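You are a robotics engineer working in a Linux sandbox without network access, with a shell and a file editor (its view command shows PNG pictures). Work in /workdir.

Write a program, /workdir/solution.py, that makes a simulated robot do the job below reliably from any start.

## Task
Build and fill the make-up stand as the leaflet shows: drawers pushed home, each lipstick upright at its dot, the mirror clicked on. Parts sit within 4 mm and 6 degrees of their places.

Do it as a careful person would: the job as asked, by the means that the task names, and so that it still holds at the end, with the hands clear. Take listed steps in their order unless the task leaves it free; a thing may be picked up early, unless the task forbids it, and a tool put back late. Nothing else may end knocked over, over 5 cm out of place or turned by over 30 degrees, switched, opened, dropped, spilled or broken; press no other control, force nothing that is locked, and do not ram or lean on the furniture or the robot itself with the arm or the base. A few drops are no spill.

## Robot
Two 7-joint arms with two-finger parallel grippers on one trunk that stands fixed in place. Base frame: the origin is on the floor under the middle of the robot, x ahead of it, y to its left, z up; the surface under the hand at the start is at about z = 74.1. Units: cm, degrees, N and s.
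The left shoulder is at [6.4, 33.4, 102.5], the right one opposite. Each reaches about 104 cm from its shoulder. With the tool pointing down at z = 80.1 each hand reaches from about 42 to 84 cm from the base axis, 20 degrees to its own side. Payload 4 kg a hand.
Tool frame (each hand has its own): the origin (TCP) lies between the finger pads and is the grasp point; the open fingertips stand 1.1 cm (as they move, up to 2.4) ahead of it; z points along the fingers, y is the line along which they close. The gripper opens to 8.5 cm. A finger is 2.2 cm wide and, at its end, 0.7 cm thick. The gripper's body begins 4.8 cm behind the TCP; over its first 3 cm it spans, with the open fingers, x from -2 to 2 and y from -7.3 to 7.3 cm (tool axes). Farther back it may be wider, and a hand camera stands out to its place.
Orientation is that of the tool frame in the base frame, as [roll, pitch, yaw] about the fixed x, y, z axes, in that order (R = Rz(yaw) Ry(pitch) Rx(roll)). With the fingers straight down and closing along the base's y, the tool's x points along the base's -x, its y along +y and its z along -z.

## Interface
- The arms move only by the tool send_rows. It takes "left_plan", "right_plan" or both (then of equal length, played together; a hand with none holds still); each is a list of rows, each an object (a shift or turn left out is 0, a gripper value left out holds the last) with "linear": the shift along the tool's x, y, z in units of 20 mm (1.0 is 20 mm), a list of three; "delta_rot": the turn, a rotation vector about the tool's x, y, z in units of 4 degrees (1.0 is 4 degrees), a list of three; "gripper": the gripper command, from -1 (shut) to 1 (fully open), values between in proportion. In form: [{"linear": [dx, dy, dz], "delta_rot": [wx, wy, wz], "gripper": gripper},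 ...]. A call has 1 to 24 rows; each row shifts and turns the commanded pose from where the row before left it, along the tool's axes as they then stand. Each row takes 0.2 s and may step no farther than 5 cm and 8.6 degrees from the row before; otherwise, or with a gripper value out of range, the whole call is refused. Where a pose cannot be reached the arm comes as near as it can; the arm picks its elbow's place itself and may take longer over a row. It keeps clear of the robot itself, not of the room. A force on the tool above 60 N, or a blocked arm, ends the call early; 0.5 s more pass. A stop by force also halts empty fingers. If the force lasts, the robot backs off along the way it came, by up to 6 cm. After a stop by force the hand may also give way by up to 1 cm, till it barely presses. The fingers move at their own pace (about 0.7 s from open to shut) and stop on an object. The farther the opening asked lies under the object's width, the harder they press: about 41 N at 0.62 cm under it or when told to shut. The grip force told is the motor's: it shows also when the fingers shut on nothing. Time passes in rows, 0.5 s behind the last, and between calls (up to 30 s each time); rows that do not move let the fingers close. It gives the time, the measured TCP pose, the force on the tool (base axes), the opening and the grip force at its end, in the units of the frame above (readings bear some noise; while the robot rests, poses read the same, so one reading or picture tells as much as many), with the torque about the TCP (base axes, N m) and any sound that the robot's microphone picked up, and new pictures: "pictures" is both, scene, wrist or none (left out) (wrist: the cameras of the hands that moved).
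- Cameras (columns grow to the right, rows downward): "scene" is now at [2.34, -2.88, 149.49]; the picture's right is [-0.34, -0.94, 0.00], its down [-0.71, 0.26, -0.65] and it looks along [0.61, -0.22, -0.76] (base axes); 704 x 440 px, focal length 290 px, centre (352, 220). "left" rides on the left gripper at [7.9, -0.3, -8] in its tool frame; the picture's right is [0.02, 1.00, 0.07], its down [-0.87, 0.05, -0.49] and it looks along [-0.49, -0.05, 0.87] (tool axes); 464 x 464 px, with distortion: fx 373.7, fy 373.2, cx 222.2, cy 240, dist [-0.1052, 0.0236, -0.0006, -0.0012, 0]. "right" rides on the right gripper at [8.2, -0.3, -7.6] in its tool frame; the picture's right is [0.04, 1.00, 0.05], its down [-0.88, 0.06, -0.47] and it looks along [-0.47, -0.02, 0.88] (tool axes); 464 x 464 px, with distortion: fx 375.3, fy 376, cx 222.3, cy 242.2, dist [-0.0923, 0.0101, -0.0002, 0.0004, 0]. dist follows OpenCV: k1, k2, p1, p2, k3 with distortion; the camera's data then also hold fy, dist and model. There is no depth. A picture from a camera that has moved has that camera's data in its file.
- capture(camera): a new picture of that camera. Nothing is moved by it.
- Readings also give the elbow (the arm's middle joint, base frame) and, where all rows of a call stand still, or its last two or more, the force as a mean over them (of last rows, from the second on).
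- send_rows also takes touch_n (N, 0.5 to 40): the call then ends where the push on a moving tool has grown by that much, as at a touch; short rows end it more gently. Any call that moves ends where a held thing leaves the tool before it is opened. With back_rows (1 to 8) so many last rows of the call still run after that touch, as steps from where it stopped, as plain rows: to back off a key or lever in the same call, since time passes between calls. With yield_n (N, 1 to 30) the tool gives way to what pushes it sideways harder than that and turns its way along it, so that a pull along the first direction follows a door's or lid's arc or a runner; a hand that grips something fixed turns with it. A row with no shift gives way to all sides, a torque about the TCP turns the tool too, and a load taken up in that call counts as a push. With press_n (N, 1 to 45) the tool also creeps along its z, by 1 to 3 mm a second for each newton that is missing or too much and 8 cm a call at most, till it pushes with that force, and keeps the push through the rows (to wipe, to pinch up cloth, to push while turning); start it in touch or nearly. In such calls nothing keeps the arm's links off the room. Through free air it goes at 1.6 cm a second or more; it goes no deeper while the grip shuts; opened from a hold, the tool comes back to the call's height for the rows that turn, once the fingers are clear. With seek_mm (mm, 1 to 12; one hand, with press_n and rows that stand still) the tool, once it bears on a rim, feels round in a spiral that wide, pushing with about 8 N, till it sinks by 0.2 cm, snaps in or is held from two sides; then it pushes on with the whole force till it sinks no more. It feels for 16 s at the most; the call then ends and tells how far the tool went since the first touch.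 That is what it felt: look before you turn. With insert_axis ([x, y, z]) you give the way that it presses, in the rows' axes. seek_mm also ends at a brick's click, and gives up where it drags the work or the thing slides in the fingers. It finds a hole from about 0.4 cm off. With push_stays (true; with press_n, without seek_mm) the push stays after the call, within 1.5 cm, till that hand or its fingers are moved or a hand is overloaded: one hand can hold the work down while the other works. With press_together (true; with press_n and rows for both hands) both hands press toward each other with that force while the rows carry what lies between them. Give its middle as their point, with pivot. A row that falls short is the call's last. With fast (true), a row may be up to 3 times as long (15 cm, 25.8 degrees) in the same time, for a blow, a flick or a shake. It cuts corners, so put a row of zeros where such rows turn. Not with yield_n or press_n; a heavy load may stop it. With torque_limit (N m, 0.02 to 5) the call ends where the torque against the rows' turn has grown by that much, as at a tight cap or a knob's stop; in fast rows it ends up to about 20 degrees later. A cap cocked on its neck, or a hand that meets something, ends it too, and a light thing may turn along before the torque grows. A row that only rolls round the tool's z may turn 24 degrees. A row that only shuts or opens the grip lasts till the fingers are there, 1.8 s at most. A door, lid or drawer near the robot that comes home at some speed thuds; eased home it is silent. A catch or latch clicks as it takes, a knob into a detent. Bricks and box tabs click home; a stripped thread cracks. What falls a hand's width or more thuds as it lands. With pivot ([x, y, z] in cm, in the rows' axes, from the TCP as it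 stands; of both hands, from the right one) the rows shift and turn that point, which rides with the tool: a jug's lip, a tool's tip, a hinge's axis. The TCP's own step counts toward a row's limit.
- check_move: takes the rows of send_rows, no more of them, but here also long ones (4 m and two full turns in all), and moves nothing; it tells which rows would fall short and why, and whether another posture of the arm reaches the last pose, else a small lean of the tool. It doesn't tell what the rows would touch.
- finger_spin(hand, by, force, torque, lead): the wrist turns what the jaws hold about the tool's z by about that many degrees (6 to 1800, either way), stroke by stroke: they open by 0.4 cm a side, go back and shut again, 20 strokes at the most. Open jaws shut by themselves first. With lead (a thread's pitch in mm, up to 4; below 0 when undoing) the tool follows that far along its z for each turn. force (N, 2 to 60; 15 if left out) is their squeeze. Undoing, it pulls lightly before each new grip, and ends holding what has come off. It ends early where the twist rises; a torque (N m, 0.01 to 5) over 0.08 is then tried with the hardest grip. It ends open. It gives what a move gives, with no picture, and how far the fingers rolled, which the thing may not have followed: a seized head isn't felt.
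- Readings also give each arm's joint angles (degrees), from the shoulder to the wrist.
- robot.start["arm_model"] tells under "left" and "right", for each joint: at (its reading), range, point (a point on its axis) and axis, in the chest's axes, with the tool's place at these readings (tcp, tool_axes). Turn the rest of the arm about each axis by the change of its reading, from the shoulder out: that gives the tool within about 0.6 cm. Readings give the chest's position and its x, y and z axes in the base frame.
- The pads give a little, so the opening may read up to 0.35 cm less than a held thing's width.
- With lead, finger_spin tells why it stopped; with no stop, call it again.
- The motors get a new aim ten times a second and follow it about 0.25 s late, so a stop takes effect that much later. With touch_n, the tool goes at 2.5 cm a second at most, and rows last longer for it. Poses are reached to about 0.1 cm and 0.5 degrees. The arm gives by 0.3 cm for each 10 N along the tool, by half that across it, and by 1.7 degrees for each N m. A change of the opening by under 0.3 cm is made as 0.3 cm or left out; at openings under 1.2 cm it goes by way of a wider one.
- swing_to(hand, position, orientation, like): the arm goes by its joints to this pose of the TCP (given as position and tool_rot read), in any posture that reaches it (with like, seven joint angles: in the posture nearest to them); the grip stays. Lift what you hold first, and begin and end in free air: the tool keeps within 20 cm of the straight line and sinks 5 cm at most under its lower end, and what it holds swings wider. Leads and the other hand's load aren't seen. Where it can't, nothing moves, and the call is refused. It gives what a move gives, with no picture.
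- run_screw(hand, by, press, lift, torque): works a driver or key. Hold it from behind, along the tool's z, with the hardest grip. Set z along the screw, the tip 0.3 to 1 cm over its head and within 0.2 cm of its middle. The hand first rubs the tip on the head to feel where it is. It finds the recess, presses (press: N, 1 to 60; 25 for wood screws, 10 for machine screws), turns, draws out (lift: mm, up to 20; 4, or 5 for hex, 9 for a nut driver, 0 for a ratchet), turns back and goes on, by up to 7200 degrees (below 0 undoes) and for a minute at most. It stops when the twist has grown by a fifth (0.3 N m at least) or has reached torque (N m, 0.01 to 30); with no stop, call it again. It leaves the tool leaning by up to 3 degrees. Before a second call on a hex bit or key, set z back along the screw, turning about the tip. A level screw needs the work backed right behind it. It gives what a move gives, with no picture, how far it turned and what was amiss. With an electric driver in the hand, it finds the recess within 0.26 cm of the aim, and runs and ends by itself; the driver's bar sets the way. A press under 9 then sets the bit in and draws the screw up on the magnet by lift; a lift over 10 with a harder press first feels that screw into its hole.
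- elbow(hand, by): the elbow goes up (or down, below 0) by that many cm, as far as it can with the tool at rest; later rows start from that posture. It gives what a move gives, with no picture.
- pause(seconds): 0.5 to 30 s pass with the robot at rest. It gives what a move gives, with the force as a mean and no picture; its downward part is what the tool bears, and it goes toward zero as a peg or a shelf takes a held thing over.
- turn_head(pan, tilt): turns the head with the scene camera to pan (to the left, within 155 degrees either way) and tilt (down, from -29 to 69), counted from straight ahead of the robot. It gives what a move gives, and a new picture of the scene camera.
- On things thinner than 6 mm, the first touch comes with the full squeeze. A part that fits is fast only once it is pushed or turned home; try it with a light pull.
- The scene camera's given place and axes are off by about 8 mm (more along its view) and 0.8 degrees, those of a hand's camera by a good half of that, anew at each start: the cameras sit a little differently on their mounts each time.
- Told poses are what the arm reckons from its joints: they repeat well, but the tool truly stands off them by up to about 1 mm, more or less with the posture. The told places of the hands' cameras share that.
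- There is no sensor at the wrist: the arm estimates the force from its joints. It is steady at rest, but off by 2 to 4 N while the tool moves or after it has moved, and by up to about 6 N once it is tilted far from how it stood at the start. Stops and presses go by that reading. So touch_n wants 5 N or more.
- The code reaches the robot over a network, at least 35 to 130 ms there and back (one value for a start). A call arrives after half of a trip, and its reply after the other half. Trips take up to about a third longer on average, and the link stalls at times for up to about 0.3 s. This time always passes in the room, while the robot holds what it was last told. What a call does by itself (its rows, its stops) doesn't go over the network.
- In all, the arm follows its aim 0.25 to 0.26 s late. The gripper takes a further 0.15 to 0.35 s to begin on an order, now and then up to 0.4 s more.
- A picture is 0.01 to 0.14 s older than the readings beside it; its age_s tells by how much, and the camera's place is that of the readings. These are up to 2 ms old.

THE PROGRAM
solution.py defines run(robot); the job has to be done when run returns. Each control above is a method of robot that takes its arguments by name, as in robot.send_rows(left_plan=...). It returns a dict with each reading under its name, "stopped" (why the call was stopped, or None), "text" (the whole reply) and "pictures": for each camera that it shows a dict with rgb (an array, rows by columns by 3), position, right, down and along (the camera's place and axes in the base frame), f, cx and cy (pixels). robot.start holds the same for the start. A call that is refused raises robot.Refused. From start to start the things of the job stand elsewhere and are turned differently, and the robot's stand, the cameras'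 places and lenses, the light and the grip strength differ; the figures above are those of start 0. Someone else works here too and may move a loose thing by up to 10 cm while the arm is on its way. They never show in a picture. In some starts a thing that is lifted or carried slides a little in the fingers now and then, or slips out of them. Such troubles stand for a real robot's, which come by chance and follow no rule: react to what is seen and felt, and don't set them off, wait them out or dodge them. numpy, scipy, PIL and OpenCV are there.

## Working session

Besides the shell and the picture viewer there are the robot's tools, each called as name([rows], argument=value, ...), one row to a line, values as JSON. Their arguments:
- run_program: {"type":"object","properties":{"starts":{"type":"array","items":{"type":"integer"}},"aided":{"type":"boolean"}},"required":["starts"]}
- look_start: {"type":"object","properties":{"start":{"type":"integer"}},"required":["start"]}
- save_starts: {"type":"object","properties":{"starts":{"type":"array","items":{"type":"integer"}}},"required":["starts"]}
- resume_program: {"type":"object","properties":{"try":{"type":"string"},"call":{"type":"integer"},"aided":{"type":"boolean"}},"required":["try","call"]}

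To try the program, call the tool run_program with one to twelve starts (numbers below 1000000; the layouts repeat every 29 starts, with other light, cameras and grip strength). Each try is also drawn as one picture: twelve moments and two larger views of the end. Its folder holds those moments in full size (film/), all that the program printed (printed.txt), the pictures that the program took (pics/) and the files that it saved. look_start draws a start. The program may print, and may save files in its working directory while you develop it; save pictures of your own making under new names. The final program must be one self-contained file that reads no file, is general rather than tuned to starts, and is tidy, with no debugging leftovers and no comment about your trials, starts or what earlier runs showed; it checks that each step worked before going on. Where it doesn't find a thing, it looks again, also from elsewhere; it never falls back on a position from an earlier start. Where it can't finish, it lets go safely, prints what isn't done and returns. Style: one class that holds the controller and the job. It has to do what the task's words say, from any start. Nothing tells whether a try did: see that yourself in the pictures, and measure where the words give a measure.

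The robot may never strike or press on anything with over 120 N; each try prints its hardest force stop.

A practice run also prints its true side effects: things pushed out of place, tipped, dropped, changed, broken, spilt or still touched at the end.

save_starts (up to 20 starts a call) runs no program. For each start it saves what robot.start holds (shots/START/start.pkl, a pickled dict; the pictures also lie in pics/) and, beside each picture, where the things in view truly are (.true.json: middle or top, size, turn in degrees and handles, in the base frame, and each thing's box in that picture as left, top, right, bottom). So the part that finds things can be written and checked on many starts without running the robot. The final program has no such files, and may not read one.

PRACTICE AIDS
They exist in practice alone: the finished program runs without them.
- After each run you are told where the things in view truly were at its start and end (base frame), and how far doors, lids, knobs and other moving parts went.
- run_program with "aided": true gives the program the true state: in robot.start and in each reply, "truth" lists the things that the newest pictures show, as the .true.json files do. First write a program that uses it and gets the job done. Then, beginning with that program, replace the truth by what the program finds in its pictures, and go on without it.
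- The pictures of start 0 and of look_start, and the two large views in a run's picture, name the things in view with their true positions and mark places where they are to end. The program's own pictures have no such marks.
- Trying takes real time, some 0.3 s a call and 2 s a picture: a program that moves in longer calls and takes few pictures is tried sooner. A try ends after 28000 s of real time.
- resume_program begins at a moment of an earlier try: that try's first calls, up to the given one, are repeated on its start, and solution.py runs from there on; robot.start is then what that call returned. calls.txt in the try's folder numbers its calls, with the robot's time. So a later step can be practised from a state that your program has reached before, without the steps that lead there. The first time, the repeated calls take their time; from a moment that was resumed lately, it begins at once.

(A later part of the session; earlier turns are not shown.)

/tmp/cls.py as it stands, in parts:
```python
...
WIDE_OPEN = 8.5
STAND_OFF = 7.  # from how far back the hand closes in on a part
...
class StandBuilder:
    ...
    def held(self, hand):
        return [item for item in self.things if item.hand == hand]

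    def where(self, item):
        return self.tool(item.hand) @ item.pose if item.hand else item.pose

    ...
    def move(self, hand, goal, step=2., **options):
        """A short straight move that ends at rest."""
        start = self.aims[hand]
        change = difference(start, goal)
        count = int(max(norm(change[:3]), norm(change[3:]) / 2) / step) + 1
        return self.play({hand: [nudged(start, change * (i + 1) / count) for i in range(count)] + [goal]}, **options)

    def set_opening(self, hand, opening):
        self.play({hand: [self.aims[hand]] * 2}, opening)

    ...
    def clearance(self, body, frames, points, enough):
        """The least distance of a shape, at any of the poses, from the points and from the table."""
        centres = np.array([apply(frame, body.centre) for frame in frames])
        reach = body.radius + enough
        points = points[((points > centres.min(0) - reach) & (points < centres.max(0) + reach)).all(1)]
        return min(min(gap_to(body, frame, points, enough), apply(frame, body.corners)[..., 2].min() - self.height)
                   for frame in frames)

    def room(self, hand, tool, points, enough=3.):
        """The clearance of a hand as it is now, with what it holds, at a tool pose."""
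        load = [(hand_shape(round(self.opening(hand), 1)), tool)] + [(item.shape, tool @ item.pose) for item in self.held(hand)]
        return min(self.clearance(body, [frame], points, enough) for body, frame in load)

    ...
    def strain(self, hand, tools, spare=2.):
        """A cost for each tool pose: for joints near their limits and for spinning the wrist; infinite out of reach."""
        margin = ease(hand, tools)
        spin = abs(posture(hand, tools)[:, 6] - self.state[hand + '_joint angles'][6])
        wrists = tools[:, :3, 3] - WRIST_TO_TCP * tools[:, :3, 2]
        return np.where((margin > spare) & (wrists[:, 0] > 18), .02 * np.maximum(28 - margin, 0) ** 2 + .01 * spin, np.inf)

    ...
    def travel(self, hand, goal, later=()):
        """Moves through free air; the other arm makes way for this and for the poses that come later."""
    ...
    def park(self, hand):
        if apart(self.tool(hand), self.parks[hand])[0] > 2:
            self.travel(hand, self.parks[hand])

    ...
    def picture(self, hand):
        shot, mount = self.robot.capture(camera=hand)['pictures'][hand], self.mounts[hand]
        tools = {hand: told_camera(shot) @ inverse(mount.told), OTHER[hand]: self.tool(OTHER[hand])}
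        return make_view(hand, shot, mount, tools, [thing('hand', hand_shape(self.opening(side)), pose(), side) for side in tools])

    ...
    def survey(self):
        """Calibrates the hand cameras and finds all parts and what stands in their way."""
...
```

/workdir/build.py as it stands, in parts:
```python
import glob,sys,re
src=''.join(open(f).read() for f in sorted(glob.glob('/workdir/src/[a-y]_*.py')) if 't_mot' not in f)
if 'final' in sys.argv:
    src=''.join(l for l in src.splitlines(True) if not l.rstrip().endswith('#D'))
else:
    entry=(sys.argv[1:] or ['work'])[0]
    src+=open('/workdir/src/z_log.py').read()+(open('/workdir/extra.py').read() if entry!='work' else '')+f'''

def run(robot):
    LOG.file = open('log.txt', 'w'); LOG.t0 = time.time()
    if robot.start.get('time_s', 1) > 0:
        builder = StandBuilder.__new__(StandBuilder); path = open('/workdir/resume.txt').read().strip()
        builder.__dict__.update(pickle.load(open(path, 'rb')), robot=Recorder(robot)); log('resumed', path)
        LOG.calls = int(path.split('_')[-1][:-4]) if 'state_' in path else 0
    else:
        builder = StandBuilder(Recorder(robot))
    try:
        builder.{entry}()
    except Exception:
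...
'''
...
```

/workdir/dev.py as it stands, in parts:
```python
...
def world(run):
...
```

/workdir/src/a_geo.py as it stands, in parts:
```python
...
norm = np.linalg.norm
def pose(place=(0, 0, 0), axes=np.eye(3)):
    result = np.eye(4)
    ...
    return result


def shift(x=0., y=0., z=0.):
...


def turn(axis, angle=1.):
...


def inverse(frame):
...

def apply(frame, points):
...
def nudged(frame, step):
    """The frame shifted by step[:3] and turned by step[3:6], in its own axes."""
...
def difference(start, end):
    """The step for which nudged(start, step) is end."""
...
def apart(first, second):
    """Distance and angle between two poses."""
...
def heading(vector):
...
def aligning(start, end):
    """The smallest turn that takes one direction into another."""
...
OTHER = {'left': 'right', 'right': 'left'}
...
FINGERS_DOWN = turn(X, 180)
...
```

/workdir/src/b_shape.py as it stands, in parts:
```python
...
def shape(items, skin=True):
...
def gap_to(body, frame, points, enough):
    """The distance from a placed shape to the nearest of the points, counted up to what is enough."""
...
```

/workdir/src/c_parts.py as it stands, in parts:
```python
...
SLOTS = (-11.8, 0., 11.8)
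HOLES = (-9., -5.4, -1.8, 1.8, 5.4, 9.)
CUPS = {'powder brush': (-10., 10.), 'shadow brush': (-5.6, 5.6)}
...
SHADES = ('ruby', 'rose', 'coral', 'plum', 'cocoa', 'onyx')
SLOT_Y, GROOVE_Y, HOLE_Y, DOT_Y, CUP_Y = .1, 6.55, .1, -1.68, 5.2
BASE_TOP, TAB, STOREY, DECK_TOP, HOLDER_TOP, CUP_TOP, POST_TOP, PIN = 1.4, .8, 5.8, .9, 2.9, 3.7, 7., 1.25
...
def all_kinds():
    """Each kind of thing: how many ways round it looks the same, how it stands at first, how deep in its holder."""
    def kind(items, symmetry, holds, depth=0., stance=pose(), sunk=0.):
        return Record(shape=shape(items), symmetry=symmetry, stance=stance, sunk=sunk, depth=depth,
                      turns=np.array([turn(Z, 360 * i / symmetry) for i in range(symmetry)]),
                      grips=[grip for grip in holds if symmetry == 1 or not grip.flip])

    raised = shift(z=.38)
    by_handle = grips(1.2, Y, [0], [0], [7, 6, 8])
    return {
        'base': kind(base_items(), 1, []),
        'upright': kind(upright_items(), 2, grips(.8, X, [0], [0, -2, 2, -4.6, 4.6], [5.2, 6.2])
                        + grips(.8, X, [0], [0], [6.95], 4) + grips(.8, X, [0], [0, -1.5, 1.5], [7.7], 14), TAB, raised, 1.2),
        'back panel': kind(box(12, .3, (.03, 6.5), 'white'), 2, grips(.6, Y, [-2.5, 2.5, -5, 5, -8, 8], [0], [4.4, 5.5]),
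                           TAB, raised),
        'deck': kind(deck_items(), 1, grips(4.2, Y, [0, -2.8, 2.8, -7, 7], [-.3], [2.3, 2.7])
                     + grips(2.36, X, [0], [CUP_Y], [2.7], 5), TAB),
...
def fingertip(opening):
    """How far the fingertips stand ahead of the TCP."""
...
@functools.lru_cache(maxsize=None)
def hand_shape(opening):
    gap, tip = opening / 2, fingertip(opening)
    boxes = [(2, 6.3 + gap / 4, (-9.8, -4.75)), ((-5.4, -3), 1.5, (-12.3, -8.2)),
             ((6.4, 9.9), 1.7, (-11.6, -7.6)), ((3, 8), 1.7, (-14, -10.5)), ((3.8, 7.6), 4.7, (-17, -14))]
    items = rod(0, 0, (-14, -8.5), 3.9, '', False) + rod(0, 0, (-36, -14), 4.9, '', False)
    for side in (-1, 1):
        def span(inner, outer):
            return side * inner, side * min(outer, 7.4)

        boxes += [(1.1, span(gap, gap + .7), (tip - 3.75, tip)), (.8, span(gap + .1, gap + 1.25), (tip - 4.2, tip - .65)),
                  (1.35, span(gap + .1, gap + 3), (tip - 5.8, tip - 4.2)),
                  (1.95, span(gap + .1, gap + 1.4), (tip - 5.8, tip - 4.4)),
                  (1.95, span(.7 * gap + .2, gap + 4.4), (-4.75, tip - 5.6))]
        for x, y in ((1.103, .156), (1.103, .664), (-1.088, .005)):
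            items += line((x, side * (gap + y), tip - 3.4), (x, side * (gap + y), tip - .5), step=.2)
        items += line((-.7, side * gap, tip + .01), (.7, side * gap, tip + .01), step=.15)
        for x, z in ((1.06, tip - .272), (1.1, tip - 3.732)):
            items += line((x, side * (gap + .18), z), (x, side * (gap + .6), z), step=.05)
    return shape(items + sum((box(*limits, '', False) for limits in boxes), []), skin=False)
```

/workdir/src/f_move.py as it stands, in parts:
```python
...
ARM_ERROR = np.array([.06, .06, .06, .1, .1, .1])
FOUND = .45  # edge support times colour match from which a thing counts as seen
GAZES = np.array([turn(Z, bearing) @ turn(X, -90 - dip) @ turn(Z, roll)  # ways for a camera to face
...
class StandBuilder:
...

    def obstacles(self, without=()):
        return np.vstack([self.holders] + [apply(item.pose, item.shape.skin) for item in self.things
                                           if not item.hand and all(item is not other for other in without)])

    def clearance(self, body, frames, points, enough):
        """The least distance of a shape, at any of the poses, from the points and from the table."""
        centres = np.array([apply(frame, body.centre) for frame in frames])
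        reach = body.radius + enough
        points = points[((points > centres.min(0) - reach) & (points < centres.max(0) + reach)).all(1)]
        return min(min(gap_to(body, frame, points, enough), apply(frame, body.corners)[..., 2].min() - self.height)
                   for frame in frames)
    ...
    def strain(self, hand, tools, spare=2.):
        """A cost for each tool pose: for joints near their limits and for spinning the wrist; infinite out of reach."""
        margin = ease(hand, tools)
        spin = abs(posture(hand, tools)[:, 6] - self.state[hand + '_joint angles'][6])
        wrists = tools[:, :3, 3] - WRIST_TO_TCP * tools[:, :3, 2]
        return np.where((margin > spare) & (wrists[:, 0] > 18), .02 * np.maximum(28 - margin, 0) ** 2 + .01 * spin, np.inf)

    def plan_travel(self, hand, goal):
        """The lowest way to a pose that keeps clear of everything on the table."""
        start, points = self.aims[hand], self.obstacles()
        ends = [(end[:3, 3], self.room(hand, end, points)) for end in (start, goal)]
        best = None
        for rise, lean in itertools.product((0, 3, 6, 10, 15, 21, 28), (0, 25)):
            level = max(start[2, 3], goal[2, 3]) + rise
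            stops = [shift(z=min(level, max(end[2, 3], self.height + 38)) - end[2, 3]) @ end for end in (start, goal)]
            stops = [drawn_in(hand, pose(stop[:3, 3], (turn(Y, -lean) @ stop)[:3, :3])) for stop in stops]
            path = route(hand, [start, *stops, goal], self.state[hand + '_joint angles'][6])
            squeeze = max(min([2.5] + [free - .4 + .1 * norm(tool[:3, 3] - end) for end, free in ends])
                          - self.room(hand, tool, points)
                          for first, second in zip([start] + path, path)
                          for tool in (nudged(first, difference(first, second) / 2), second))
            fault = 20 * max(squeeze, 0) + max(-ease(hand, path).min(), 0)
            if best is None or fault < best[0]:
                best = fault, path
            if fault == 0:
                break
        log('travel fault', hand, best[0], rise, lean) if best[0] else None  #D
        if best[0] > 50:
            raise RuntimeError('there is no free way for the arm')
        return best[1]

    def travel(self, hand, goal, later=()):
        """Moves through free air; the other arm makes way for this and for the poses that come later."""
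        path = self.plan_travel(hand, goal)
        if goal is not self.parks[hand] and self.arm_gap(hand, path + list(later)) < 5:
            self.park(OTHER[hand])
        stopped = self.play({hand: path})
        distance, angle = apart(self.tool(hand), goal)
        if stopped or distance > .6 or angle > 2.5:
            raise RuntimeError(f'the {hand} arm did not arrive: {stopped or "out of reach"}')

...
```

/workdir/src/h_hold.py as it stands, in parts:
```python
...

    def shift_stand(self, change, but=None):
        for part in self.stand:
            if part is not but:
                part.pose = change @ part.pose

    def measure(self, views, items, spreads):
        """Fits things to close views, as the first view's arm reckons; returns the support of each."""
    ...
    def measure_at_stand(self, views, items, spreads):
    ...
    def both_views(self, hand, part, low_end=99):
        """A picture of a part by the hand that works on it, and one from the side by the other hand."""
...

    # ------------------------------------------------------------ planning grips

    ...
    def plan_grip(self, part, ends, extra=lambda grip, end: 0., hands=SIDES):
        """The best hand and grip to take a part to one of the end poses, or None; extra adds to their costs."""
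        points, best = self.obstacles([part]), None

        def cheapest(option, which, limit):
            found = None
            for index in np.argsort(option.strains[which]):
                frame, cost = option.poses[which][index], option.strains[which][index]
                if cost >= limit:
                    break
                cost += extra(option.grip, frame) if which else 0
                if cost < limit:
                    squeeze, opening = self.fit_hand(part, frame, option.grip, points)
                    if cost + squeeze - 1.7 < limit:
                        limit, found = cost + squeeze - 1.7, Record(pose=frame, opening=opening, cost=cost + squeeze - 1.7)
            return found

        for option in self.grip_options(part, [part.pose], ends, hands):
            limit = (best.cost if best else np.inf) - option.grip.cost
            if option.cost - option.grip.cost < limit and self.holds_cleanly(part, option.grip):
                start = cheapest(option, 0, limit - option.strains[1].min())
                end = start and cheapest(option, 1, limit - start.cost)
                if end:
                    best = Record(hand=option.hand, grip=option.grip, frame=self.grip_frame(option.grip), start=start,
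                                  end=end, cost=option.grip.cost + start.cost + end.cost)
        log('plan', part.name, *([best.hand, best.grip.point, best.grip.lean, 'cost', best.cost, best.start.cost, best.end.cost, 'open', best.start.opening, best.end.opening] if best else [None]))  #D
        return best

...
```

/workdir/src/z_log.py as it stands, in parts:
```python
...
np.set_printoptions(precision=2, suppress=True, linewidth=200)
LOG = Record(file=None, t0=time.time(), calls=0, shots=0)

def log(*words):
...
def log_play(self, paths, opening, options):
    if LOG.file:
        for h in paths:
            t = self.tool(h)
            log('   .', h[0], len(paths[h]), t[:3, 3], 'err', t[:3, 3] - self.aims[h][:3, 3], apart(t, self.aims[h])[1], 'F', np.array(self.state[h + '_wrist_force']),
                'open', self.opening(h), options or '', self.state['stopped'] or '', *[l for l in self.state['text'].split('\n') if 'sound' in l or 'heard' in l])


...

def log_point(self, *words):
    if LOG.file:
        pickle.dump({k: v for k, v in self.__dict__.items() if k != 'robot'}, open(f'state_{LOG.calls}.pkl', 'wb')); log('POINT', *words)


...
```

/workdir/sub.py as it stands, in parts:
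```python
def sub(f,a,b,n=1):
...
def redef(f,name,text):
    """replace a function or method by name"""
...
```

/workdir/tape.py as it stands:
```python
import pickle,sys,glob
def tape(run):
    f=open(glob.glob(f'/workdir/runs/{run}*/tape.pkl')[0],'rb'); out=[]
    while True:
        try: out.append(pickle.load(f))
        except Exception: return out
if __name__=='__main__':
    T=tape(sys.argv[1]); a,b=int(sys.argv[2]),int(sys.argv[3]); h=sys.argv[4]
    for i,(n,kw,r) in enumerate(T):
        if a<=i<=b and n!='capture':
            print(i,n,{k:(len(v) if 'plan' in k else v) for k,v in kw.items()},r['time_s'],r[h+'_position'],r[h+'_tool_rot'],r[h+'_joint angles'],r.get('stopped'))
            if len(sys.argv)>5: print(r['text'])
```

```bash
cd /workdir && python - <<'EOF'
from sub import *
redef('c','grips','''
def grips(width, closing, xs, ys, zs, cost=0., leans=range(-60, 61, 10)):
    """Ways to hold a part at the given points, with the fingers closing along an axis and the tool leaning about that."""
    return [Record(width=width, closing=closing, point=np.array(point, float), lean=lean, flip=flip,
                   cost=cost + .6 * norm(np.abs(point) - np.abs([xs[0], ys[0], zs[0]])),
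                   axes=aligning(Y, closing) @ turn(Y, lean) @ FINGERS_DOWN @ turn(Z, flip))
            for point in itertools.product(xs, ys, zs) for flip in (0, 180) for lean in leans]
''')
sub('c',"def hand_shape(opening):","def hand_shape(opening, skin=False):")
sub('c',"for limits in boxes), []), skin=False)","for limits in boxes), []), skin)")
sub('c',"by_handle = grips(1.2, Y, [0], [0], [7, 6, 8])","by_handle = grips(1.2, Y, [0], [0], [7, 6, 8, 4.5])")
redef('f','obstacles','''
    def obstacles(self, without=()):
        return np.vstack([self.holders] + [apply(item.pose, item.shape.skin) for item in self.things
                                           if not item.hand and all(item is not other for other in without)])

    def hand_points(self, hand):
        """Points on a hand and on what it holds."""
        return np.vstack([apply(self.tool(hand), hand_shape(round(self.opening(hand), 1), True).skin)]
                         + [apply(self.where(item), item.shape.skin) for item in self.held(hand)])
''')
sub('f','''        start, points = self.aims[hand], self.obstacles()
''','''        start, points = self.aims[hand], self.obstacles()
        if self.held(OTHER[hand]):
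            points = np.vstack([points, self.hand_points(OTHER[hand])])
''')
sub('f',"if goal is not self.parks[hand] and self.arm_gap","if goal is not self.parks[hand] and not self.held(OTHER[hand]) and self.arm_gap")
sub('f',"+ .01 * spin, np.inf)","+ .02 * spin, np.inf)")
s=open('src/h_hold.py').read()
s=s[:s.index("    # ------------------------------------------------------------ planning grips")].rstrip()+'\n'
open('src/h_hold.py','w').write(s)
redef('h','shift_stand','')
EOF
cat > src/i_plan.py <<'EOF'

    # ------------------------------------------------------------ planning grips

    def size_grips(self):
        """Gives each grip its tool pose in the part's frame, and keeps those in which only the pads touch the part."""
        for kind in self.kinds.values():
            sized = []
            for grip in kind.grips:
                width = grip.width * self.scale
                frame = pose(grip.point * self.scale) @ grip.axes @ shift(z=1 - fingertip(width))
                points = apply(inverse(frame), kind.shape.skin)
                beyond = (abs(points[:, 1]) > width / 2 + .06) | (points[:, 2] < -4.2)
                if gap_to(hand_shape(round(width, 1)), pose(), points[beyond], 1) > .25:
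                    sized.append(Record(**{**vars(grip), 'width': width, 'frame': frame}))
            kind.grips = sized

    def holds(self, part, hand, places, grip):
        """The ways for a hand to reach a part with one grip at any of the places, the cheapest first."""
        poses = (np.array(places)[:, None] @ self.kinds[part.name].turns).reshape(-1, 4, 4)
        tools = poses @ grip.frame
        tilts = np.degrees(np.arccos(np.clip(-tools[:, 2, 2], -1, 1)))
        costs = np.where(tilts < 72, self.strain(hand, tools) + .002 * tilts ** 2 + grip.cost / 2, np.inf)
        return [Record(hand=hand, grip=grip, pose=poses[i], place=i * len(places) // len(poses), cost=costs[i], opening=None)
                for i in np.argsort(costs) if costs[i] < np.inf]

    def fit_hand(self, part, frame, grip, points, rises=(0, 2.5, 5)):
        """What it costs to have the hand on a part at a pose, and the opening to come and go with."""
        tool = frame @ grip.frame
        shut = self.clearance(hand_shape(round(grip.width, 1)), [shift(z=rise) @ tool for rise in rises], points, 1.5)
        best = -1., None
        for play in (1.2, .7, .35, .17) if shut > .08 else ():
            opening = round(min(grip.width + 2 * play, WIDE_OPEN), 1)
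            body, way_in = hand_shape(opening), [tool @ shift(z=-back) for back in (0, 1.5, 3.5, STAND_OFF)]
            around = self.clearance(body, way_in, points, 1.5)
            own = self.clearance(body, way_in, apply(frame, part.shape.skin), play)
            best = max(best, (min(around, shut, 1.3 * own), opening))
            if around > play:
                break
        return (2.5 / best[0] - 1.6 if best[0] > .08 else np.inf), best[1]

    def best_hold(self, part, holds, points, limit=np.inf, extra=lambda hold: 0.):
        """The cheapest of the holds for which there is room, if it costs less than the limit."""
        best = None
        for hold in holds:
            if hold.cost >= limit:
                break
            hold.cost += extra(hold)
            if hold.cost < limit:
                squeeze, hold.opening = self.fit_hand(part, hold.pose, hold.grip, points)
                hold.cost += squeeze
            if hold.cost < limit:
                best, limit = hold, hold.cost
        return best

    def plan_carry(self, part, places, extra=lambda hold: 0., limit=np.inf):
        """The best way for one hand to take a part to one of the places, or None; extra adds to the cost of the last hold."""
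        points, best = self.obstacles([part]), None
        pairs = [(self.holds(part, hand, [part.pose], grip), self.holds(part, hand, places, grip))
                 for hand in SIDES for grip in self.kinds[part.name].grips]
        for takes, puts in sorted(filter(all, pairs), key=lambda pair: pair[0][0].cost + pair[1][0].cost):
            take = self.best_hold(part, takes, points, limit - puts[0].cost)
            put = take and self.best_hold(part, puts, points, limit - take.cost, extra)
            if put:
                limit = take.cost + put.cost
                best = Record(part=part, take=take, put=put, meeting=None, cost=limit)
        log_plan(best, part)  #D
        return best

    def plan_handover(self, part, places, extra=lambda hold: 0., limit=np.inf):
        """The best way to take a part with one hand and put it in one of the places with the other, or None."""
        kind, points, best = self.kinds[part.name], self.obstacles([part]), None
        takes, puts = ([hold for hand in SIDES for grip in kind.grips
                        for hold in [self.best_hold(part, self.holds(part, hand, poses, grip), points, limit - HANDOVER, more)]
                        if hold] for poses, more in (([part.pose], lambda hold: 0.), (places, extra)))
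        pairs = [(take, put) for take in takes for put in puts if take.hand != put.hand]
        for take, put in sorted(pairs, key=lambda pair: pair[0].cost + pair[1].cost):
            cost = take.cost + put.cost + HANDOVER
            for turned in kind.turns[::max(kind.symmetry // 4, 1)] if cost + 6 < limit else ():
                meeting = self.plan_meeting(part, take, put, turned, points)
                if meeting and cost + meeting.cost < limit:
                    limit = cost + meeting.cost
                    best = Record(part=part, take=take, put=put, meeting=meeting, cost=limit)
        log_plan(best, part)  #D
        return best

    def plan_meeting(self, part, take, put, turned, points):
        """Where in the air two hands can both hold a part, as the hold of the second; None if they are in each other's way."""
        frames = {take.hand: take.grip.frame, put.hand: turned @ put.grip.frame}
        left, right = (apply(frames[hand], [(0, 0, 1), (0, 0, -6), (0, 0, -16)]) for hand in SIDES)
        if (norm(left - right, axis=1) < [2.4, 5.5, 11.5]).any():
            return None
        giver = np.vstack([apply(frames[take.hand], hand_shape(round(take.grip.width + play, 1), True).skin) for play in (0, 1.2)])
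        opening = round(min(put.grip.width + 1.4, WIDE_OPEN), 1)
        gap = min(gap_to(hand_shape(opening), frames[put.hand] @ shift(z=-back), giver, 2.5) for back in (0, 3, STAND_OFF))
        if gap < .8:
            return None
        level = aligning(left[2] - right[2], Y)
        ahead = apply(level, (left + right)[0] - (left + right)[2])
        level = turn(Y, heading([-ahead[2], ahead[0]])) @ level @ pose(-(left + right)[0] / 2)
        choices = np.array(list(itertools.product((56, 48, 64), (0, -14, 14), (20, 28, 36), (0, -25, 25), (0, -25, -50), (0, -30, 30))))
        poses = np.array([shift(x, y, self.height + z) @ turn(Z, yaw) @ turn(Y, pitch) @ turn(X, roll)
                          for x, y, z, roll, pitch, yaw in choices]) @ level
        costs = sum(self.strain(hand, poses @ frames[hand], 12) for hand in SIDES) + abs(choices - choices[0]) @ [0, .1, .3, .03, .03, .03]
        for index in np.argsort(costs)[:np.isfinite(costs).sum()]:
            bodies = [(part.shape, poses[index])] + [(hand_shape(WIDE_OPEN), poses[index] @ frames[hand]) for hand in SIDES]
            if all(self.clearance(body, [frame], points, 4) > 3.9 for body, frame in bodies):
                return Record(hand=put.hand, grip=put.grip, offered=poses[index], pose=poses[index] @ turned, opening=opening,
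                              cost=costs[index] / 2 + 8 / gap - 3.2)
        return None
EOF
cat > src/j_put.py <<'EOF'

    # ------------------------------------------------------------ taking and putting

    def grasp(self, part, hold):
        """Closes a hand on a part, after a close look at where it is now."""
        hand, frame, turned = hold.hand, hold.grip.frame, inverse(self.where(part)) @ hold.pose
        turned = min(self.kinds[part.name].turns, key=lambda option: apart(option, turned)[1])
        goal = self.where(part) @ turned @ frame
        self.set_opening(hand, hold.opening)
        self.travel(hand, goal @ shift(z=-STAND_OFF), [goal, shift(z=8) @ goal])
        upward = abs(self.where(part)[2, :3])
        spread = np.r_[.25, .25, .25, 2, 2, 2] if part.hand else np.r_[.3 - .26 * upward, .3 + 2 * upward]
        if self.measure([self.picture(hand)], [part], [spread])[0] < .4:
            raise RuntimeError(f'the {part.name} is not where it was')
        part.pose = part.pose @ turned
        goal = self.where(part) @ frame
        lead = self.steer(hand, goal @ shift(z=-4.2), 2 * Z, (hold.opening - hold.grip.width) / 7)
        if self.move(hand, pose(lead) @ goal, touch_n=9) and apart(self.tool(hand), goal)[0] > .5:
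            self.move(hand, goal @ shift(z=-STAND_OFF))
            raise RuntimeError(f'the fingers met something on their way to the {part.name}')
        self.set_opening(hand, 0)
        if abs(self.opening(hand) + .1 - hold.grip.width) > .35 or self.opening(hand) < .06:
            self.let_go(hand, hold.opening)
            raise RuntimeError(f'the fingers did not close on the {part.name}')
        sliding = difference(frame, inverse(self.where(part)) @ self.tool(hand)) * [1, 0, 1, 0, 1, 0]
        part.pose, part.hand, part.grip = inverse(nudged(frame, sliding)), hand, hold.grip

    def fetch(self, plan):
        """Gets a part into the hand that is to put it down."""
        part, hand = plan.part, plan.take.hand
        self.grasp(part, plan.take)
        self.move(hand, shift(z=part.sunk + 3) @ self.aims[hand], step=.8)
        part.sunk = 0.
        self.check_held(part)
        if plan.meeting:
            self.travel(hand, plan.meeting.offered @ inverse(part.pose))
            self.check_held(part)
            self.grasp(part, plan.meeting)
            self.let_go(hand, plan.take.grip.width + 1.2)
            self.park(hand)
            self.check_held(part)

    def check_held(self, part):
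        if self.opening(part.hand) < .06:
            raise RuntimeError(f'the {part.name} has slipped out of the fingers')

    def let_go(self, hand, opening):
        self.set_opening(hand, opening)
        for part in self.held(hand):
            part.pose, part.hand = self.where(part), None
        self.move(hand, self.aims[hand] @ shift(z=-STAND_OFF), step=1.2)

    def steer(self, hand, goal, tip, tolerance=.05):
        """Moves to a pose and takes out the arm's lag until a point on the tool is in place; returns the offset of the aim."""
        lead = np.zeros(3)
        for _ in range(4):
            self.move(hand, pose(lead) @ goal, step=.7)
            miss = apply(goal, tip) - apply(self.tool(hand), tip)
            if norm(miss * [1, 1, .5]) < tolerance:
                break
            lead += .7 * miss
        return lead

    def lower(self, part, end, depth, force=14):
        """Lowers a held part into a seat of that depth; returns how far it stops short."""
        hand, goal = part.hand, end @ inverse(part.pose)
        lead = self.steer(hand, shift(z=depth + .3) @ goal, part.pose[:3, 3])
        self.move(hand, pose(lead - .06 * Z) @ goal, step=.22, touch_n=force)
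        return self.where(part)[2, 3] - end[2, 3]

    def sight(self, part):
        """Measures a held part against the stand."""
        self.check_held(part)
        closing = part.grip.closing
        self.measure_at_stand(self.both_views(part.hand, part, 3.5), [part], [np.r_[.25 - .19 * closing, .6 + 2 * closing]])

    def insert(self, part, put):
        """Lowers a held part into its seat in the stand."""
        hand, depth = part.hand, self.kinds[part.name].depth * self.scale
        seat, goal = inverse(part.host.pose) @ put.pose, put.pose @ inverse(part.pose)
        self.travel(hand, shift(z=depth + 1.8) @ goal, [goal, goal @ shift(z=-STAND_OFF)])
        for _ in range(4):
            self.sight(part)
            end = part.host.pose @ seat
            if self.lower(part, end, depth) > .25:
                self.play({hand: [self.aims[hand]] * 2}, press_n=12 if part.name != 'mirror' else 38, seek_mm=4)
            short = self.where(part)[2, 3] - end[2, 3]
            log('short', part.name, short)  #D
            if short < .25:
                return
            self.move(hand, shift(z=depth + 1.5 - short) @ self.aims[hand], step=.8)
        raise RuntimeError(f'the {part.name} does not go in')

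    def slide_in(self, drawer, put):
        """Leads a held drawer into its bay, as far as the hand has room."""
        hand, rear = drawer.hand, drawer.shape.high[1] * Y

        def tool_at(out, rise=.15):
            return drawer.host.pose @ drawer.seat @ shift(0, -out, rise) @ inverse(drawer.pose)

        last = norm(difference(put.pose, drawer.host.pose @ drawer.seat)[:3])
        self.travel(hand, tool_at(DRAWN_OUT * self.scale), [tool_at(last)])
        self.sight(drawer)
        lead = self.steer(hand, tool_at(DRAWN_OUT * self.scale - 1), apply(drawer.pose, rear), .07)
        self.move(hand, pose(lead) @ tool_at(11 * self.scale), step=.35, touch_n=7)
        self.sight(drawer)
        self.move(hand, pose(lead) @ tool_at(last, .08), step=.5, touch_n=9)
        log('slid', difference(drawer.host.pose @ drawer.seat, self.where(drawer)))  #D

    def plan_push(self, drawer):
        """The hand and the pose of its shut fingers, in the drawer's frame, with which to push on the knob."""
        fist, points, options = hand_shape(0.), self.obstacles([drawer]), []
        ends = np.array([drawer.host.pose @ drawer.seat, drawer.pose @ shift(y=-1.5)])
        for grip in grips(0, X, [0], [-13], [3.5], leans=range(-30, 61, 15)) + grips(0, Y, [0], [-13], [3], 2):
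            frame = pose(grip.point * self.scale) @ grip.axes @ shift(z=1 - fingertip(0))
            for _ in range(6):
                frame = shift(y=gap_to(fist, frame, drawer.shape.skin, 9)) @ frame
            free = self.clearance(fist, ends @ frame, points, 1.5)
            options += [(self.strain(hand, ends @ frame).sum() + grip.cost + .002 * grip.lean ** 2 + 2.5 / free, hand, frame)
                        for hand in SIDES if free > .25]
        cost, hand, frame = min(options, key=lambda option: option[0], default=(np.inf, None, None))
        if cost == np.inf:
            raise RuntimeError('no hand reaches the knob')
        return hand, frame

    def push_home(self, drawer):
        hand, frame = self.plan_push(drawer)
        self.set_opening(hand, 0)
        self.travel(hand, drawer.pose @ shift(0, -1.5, 4) @ frame)
        self.move(hand, drawer.pose @ shift(y=-1.5) @ frame)
        more = 0.
        for _ in range(4):
            self.move(hand, drawer.host.pose @ drawer.seat @ shift(y=more) @ frame, step=.35, touch_n=7)
            drawer.pose = drawer.host.pose @ drawer.seat
            self.move(hand, drawer.pose @ shift(y=-1.5) @ frame)
            gap = -self.misplacement(drawer, hand)[1]
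            if gap < .13:
                break
            more += gap
        self.move(hand, shift(z=6) @ self.aims[hand])
        return hand

    def misplacement(self, part, hand):
        """Looks at a part in the stand; returns the step from its seat to where it is."""
        share, = self.measure_at_stand(self.both_views(hand, part), [part], [[.15, .15, .15, 2, 2, 2]])
        if share < .4:
            raise RuntimeError(f'the {part.name} is not in its place')
        steps = [difference(part.host.pose @ part.seat, part.pose @ turned) for turned in self.kinds[part.name].turns]
        step = self.spread(part, min(steps, key=lambda step: norm(step[3:])))
        log('PLACED', part.name, step)  #D
        return step
EOF
cat > src/m_job.py <<'EOF'

    def named(self, name):
        return [item for item in self.things if item.name == name]

    def loose(self, name):
        return [item for item in self.named(name) if all(item is not part for part in self.stand)]

    def test(self):
        if not self.stand:
            if not self.things:
                self.survey()
            self.size_grips()
            self.stand = [self.base]
        s = self.scale
        steps = [('upright', 'base', x, SLOT_Y, BASE_TOP - TAB) for x in SLOTS] + [('back panel', 'base', 0, GROOVE_Y, BASE_TOP - TAB)]
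        steps += [('deck', 'base', 0, SLOT_Y, BASE_TOP + STOREY)] + [('drawer', 'base', x, .2, BASE_TOP) for x in (-5.9, 5.9)]
        steps += [(shade + ' lipstick', 'deck', x, HOLE_Y, DECK_TOP) for shade, x in zip(SHADES, HOLES)]
        steps += [(name, 'deck', x, CUP_Y, DECK_TOP) for name in CUPS for x in CUPS[name]]
        steps += [('post', 'deck', 0, CUP_Y, DECK_TOP), ('mirror', 'post', 0, 0, POST_TOP)]
        for name, host, x, y, z in steps[len(self.stand) - 1:]:
            log_point(self, name)
            host, seat = self.named(host)[0], shift(x * s, y * s, z * s)
            if name == 'mirror':
                host.pose = min(host.pose @ self.kinds['post'].turns, key=lambda frame: apart(frame, self.base.pose)[1])
            places, extra, plan = [host.pose @ seat], (lambda hold: 0.), None
            if name == 'drawer':
                places = [host.pose @ seat @ shift(y=-out) for out in (3, 5)]
                entry = host.pose @ seat @ shift(y=-DRAWN_OUT * s)
                extra = lambda hold: 2 * hold.place + self.strain(hold.hand, (entry @ hold.grip.frame)[None])[0]
            for planner in (self.plan_carry, self.plan_handover):
                for part in self.loose(name):
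                    plan = planner(part, places, extra, plan.cost if plan else np.inf) or plan
            part, hand = plan.part, plan.put.hand
            part.host, part.seat = host, seat
            self.fetch(plan)
            (self.slide_in if name == 'drawer' else self.insert)(part, plan.put)
            self.let_go(hand, plan.put.opening)
            if name == 'drawer':
                self.push_home(part)
            else:
                self.misplacement(part, hand)
            self.stand.append(part)
        log_point(self, 'end')
        for hand in SIDES:
            self.park(hand)
EOF
python - <<'EOF'
from sub import *
sub('f',"FOUND = .45","HANDOVER = 22.  # what passing a part from hand to hand costs, against strained joints and tight gaps\nDRAWN_OUT = 15.2  # how far from home a drawer is clear of the base\nFOUND = .45")
sub('z','''def log_point(''','''def log_plan(plan, part):
    if LOG.file or LOG.talk:
        log('plan', part.name, *([w for h in (plan.take, plan.put) for w in (h.hand, h.grip.point, h.grip.lean, h.cost, h.opening)] + ['meet', plan.meeting and plan.meeting.pose, 'cost', plan.cost] if plan else [None]))


def log_point(''')
sub('z','calls=0, shots=0','calls=0, shots=0, talk=False')
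sub('z',"if 'sound' in l or 'heard' in l]","if 'sound' in l or 'heard' in l or 'click' in l or 'thud' in l]")
sub('z',"self.state['stopped'] or ''","(self.state['stopped'] or '').replace('; the commanded pose is now the measured one', '').replace('the force on the tool changed by as much as was asked', 'touch')")
EOF
python build.py test; cat > /tmp/a.py <<'EOF'
from dev import *
LOG.talk=True
p=world('014'); p.kinds,old=all_kinds(),p.kinds
for n in old: p.kinds[n].shape=old[n].shape
p.size_grips(); log({n:len(k.grips) for n,k in p.kinds.items()}); log([(g.point[2],g.lean) for g in p.kinds['powder brush'].grips if g.lean>=0]);s=p.scale
d=p.named('deck')[0]; E=[p.base.pose@shift(0,.1,7.2*s)]
p.plan_carry(d,E); p.plan_handover(d,E)
EOF
python /tmp/a.py | sed 's/np.float64//g'
```

```text
1638 lines
0 1s {'base': 0, 'upright': 176, 'back panel': 125, 'deck': 112, 'drawer': 66, 'powder brush': 14, 'shadow brush': 47, 'post': 13, 'mirror': 13, 'leaflet': 0, 'ruby lipstick': 13, 'rose lipstick': 13, 'coral lipstick': 13, 'plum lipstick': 13, 'cocoa lipstick': 13, 'onyx lipstick': 13}
0 1s [((7.0), 50), ((7.0), 60), ((6.0), 50), ((6.0), 60), ((4.5), 40), ((4.5), 50), ((4.5), 60)]
0 1s plan deck None
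0 2s plan deck right [-2.8 -0.3 2.7] -30 8.15 6.30 left [2.8 -0.3 2.7] 30 9.14 6.30 meet [47.72 0 91.81 0 0 90] cost 40.63
```

run_program(starts=[20], aided=true)

```text
start 20: the program ran to its end; ended at 348 s after 164 calls; force stops 0; side effects: mu drawer is still touched; picture: runs/018_start20/film.png
truly, at the start (base frame, cm): make-up stand base middle [56.9, 1.9, 75.2], turned -152.0 degrees; upright panel middle [53.9, 44.8, 78.4], turned 119.0 degrees; upright panel middle [55.8, 41.6, 78.4], turned 119.0 degrees; upright panel middle [57.6, 38.3, 78.4], turned 119.0 degrees; white back panel middle [52.1, 48.1, 78.0], turned 29.0 degrees; pink drawer middle [46.4, 18.9, 77.2], turned -123.0 degrees; pink drawer middle [63.4, 22.3, 77.2], turned 95.0 degrees; top deck middle [82.2, -13.0, 76.3], turned 17.0 degrees; ruby lipstick middle [59.8, -13.9, 78.0], turned -53.0 degrees; rose lipstick middle [58.6, -19.8, 78.0], turned -61.0 degrees; coral lipstick middle [68.4, -51.2, 78.0], turned -146.0 degrees; plum lipstick middle [56.9, -34.7, 78.0], turned -58.0 degrees; cocoa lipstick middle [56.0, -12.4, 78.0], turned 167.0 degrees; onyx lipstick middle [74.7, -31.0, 78.0], turned -76.0 degrees; black powder brush middle [46.4, -17.4, 81.2], turned 127.0 degrees; teal shadow brush middle [50.8, -35.6, 80.5], turned -90.0 degrees
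truly, at the end (base frame, cm): make-up stand base middle [56.9, 1.9, 75.2], turned -152.0 degrees; upright panel middle [47.2, -3.3, 78.6], turned -152.0 degrees; white back panel middle [59.8, -3.5, 78.2], turned 28.0 degrees; pink drawer middle [55.8, 18.3, 82.2], turned -152.0 degrees; pink drawer middle [63.5, 22.3, 77.2], turned 95.0 degrees; top deck middle [57.2, 1.5, 83.1], turned -152.0 degrees; ruby lipstick middle [59.8, -13.9, 78.0], turned -53.0 degrees; rose lipstick middle [58.6, -19.8, 78.0], turned -61.0 degrees; coral lipstick middle [68.4, -51.2, 78.0], turned -146.0 degrees; cocoa lipstick middle [56.0, -12.4, 78.0], turned 167.0 degrees; black powder brush middle [46.4, -17.4, 81.2], turned 127.0 degrees; black powder brush middle [48.4, -25.6, 81.2], turned 70.0 degrees; gold mirror stem middle [47.4, -21.5, 78.8], turned -78.0 degrees; round mirror middle [41.3, 39.1, 79.8], turned 96.0 degrees; mirror rest middle [41.0, 37.5, 75.5], turned -107.0 degrees; panel holder middle [54.8, 43.4, 75.8], turned -60.0 degrees
f'the {hand} arm did not arrive: {stopped or "out of reach"}')
RuntimeError: the right arm did not arrive: out of reach

calls 164 real 317
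```

```bash
cd /workdir && cat > lg.sh <<'EOF'
#!/bin/bash
# usage: lg.sh run from to [all]
f=$(ls /workdir/runs/$1*/log.txt | head -1)
awk -v a=$2 -v b=$3 '($1>=a && $1<=b) || /^[A-Z][a-zA-Z]*Error/' $f | if [ -z "$4" ]; then grep -v '   \. \|look_at\|None$'; else cat; fi | cut -d' ' -f1,3- | cut -c1-${W:-170}
EOF
chmod +x lg.sh; ./lg.sh 018 0 9999 | sed -n '/POINT deck/,$p' | head -60
```

```text
121 POINT deck
121 plan deck right [-2.8 -0.3 2.7] -30 6.52 6.30 left [2.8 -0.3 2.7] 30 9.10 6.30 meet [47.72 0 91.8 0 0 90] cost 39.42
125 measure deck 0.87 [-0.05 0.03 -0.04 -0.06 0 -0.01]
133 measure deck 0.82 [-0.04 -0.09 0.04 0.27 0.13 -0.12]
145 measure deck 0.72 [0.03 0.01 0 0.17 0.25 -0.16] base 0.76 [-0.02 -0.07 -0.01 -0.03 0 0.08] [-0.02 -0.02 -0.06 0.02 0.02 -0.14]
150 short deck 0.07
154 measure deck 0.80 [-0.1 0.03 0.1 -0.05 0.18 0.01] base 0.75 [-0.02 -0.01 -0.02 -0.03 0 0.02] [-0.03 -0.03 -0.08 0.07 0.01 -0.16]
154 PLACED deck [-0.04 0.07 0.1 0.08 0.09 0.11]
154 POINT drawer
154 plan drawer left [-2.4 -5.8 4] 0 2.92 2.80 left [-2.4 -5.8 4] 0 8.81 1.10 meet None cost 11.74
154 plan drawer right [2.4 -5.8 4] 10 4.72 2.80 right [2.4 -5.8 4] 10 6.83 1.10 meet None cost 11.55
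159 measure drawer 0.86 [0.02 -0.05 -0.02 -0.04 0.08 0.07]
164 Traceback (most recent call last):
RuntimeError: right arm did not arrive: out of reach
```

```bash
cd /workdir && python tape.py 018 152 164 right; python tape.py 018 164 164 right x | grep -i 'reach\|left_pos\|left_elb\|right_elb'; ./lg.sh 018 162 164 all; python - <<'EOF'
from tape import *
seen={}
for n,kw,r in tape('018'):
    t=r.get('truth')
    if t:
        for x in (t if isinstance(t,list) else sum([v['things'] if isinstance(v,dict) else v for v in t.values() if not isinstance(v,str)],[])):
            seen.setdefault(x['name'],x)
for k,x in seen.items():
    if 'lipstick' not in k or 'ruby' in k: print({a:b for a,b in x.items() if a not in('box','camera')})
EOF
```

```text
152 send_rows {'left_plan': 7} 322.0 [60.6, -19.03, 97.28] [-128.2, 20.3, -14.8] [-25.6, 47.8, -26.1, 77.7, -37.6, 70.0, -1.4] None
155 send_rows {'right_plan': 2} 326.3 [60.6, -19.03, 97.28] [-128.2, 20.3, -14.8] [-25.6, 47.8, -26.1, 77.7, -37.6, 70.0, -1.4] None
156 send_rows {'left_plan': 24} 331.7 [60.61, -19.04, 97.28] [-128.2, 20.3, -14.8] [-25.6, 47.8, -26.1, 77.7, -37.6, 70.0, -1.4] None
157 send_rows {'left_plan': 2} 332.7 [60.6, -19.03, 97.28] [-128.2, 20.3, -14.8] [-25.6, 47.8, -26.1, 77.7, -37.6, 70.0, -1.4] None
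158 send_rows {'right_plan': 17} 336.6 [40.43, 18.31, 86.65] [179.7, -10.1, 57.1] [47.6, 45.1, -16.0, 75.7, 15.2, 51.0, -9.6] None
160 send_rows {'right_plan': 6} 338.5 [40.61, 18.76, 83.9] [179.7, -10.1, 57.1] [48.1, 47.6, -15.3, 76.2, 15.7, 48.0, -10.1] None
161 send_rows {'right_plan': 4, 'touch_n': 9} 341.0 [41.01, 19.32, 79.79] [179.7, -10.1, 57.1] [48.7, 51.6, -14.3, 76.3, 16.5, 43.9, -10.6] None
162 send_rows {'right_plan': 2} 342.7 [41.01, 19.32, 79.8] [179.8, -10.1, 57.0] [48.6, 51.7, -14.4, 76.3, 16.4, 43.9, -10.5] None
163 send_rows {'right_plan': 5} 344.3 [40.99, 19.28, 82.77] [179.9, -10.0, 57.0] [48.3, 49.3, -15.0, 74.9, 15.7, 47.6, -9.9] None
164 send_rows {'right_plan': 14} 347.8 [51.17, 21.08, 84.45] [178.8, -14.8, 28.2] [51.3, 55.4, -4.6, 57.4, 13.6, 55.1, -32.1] None
left_position: [39.73, 43.93, 110.08]
left_elbow: [2.91, 32.41, 144.39]
right_elbow: [28.1, -6.31, 126.42]
162    . r 2 [41.01 19.32 79.8] err [-0.13 0.02 0.1] 0.27 F [0.3 0.4 -0.1] open 0.36  
163    . r 5 [40.99 19.28 82.77] err [-0.15 -0.02 0.07] 0.22 F [0.2 0.7 -2] open 0.36  
164    . r 14 [51.17 21.08 84.45] err [0.73 0.5 3.16] 4.89 F [-0.7 -1.4 29.2] open 0.36  
164 Traceback (most recent call last):
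RuntimeError: right arm did not arrive: out of reach
{'name': 'make-up stand base', 'centre': [56.9, 1.9, 75.2], 'size': [24.7, 14.1, 1.3], 'yaw': -152.0, 'tilt': 0, 'foot_top_z': [74.6, 75.9]}
{'name': 'upright panel', 'centre': [53.9, 44.8, 78.4], 'size': [0.7, 11.2, 6.9], 'yaw': 119.0, 'tilt': 0, 'foot_top_z': [75.0, 81.9]}
{'name': 'white back panel', 'centre': [52.1, 48.1, 78.0], 'size': [22.5, 0.6, 6.1], 'yaw': 29.0, 'tilt': 0, 'foot_top_z': [75.0, 81.1]}
{'name': 'pink drawer', 'centre': [46.4, 18.9, 77.2], 'size': [10.0, 13.1, 5.2], 'yaw': -123.0, 'tilt': 0, 'foot_top_z': [74.6, 79.7]}
{'name': 'top deck', 'centre': [82.2, -13.0, 76.3], 'size': [24.7, 13.1, 3.5], 'yaw': 17.0, 'tilt': 0, 'foot_top_z': [74.6, 78.1]}
{'name': 'ruby lipstick', 'centre': [59.8, -13.9, 78.0], 'size': [1.8, 1.8, 6.7], 'yaw': -53.0, 'tilt': 0, 'foot_top_z': [74.6, 81.3]}
{'name': 'black powder brush', 'centre': [46.4, -17.4, 81.2], 'size': [2.5, 2.5, 12.6], 'yaw': 127.0, 'tilt': 0, 'foot_top_z': [75.0, 87.5]}
{'name': 'teal shadow brush', 'centre': [50.8, -35.6, 80.5], 'size': [1.2, 1.2, 11.1], 'yaw': -90.0, 'tilt': 0, 'foot_top_z': [75.0, 86.0]}
```

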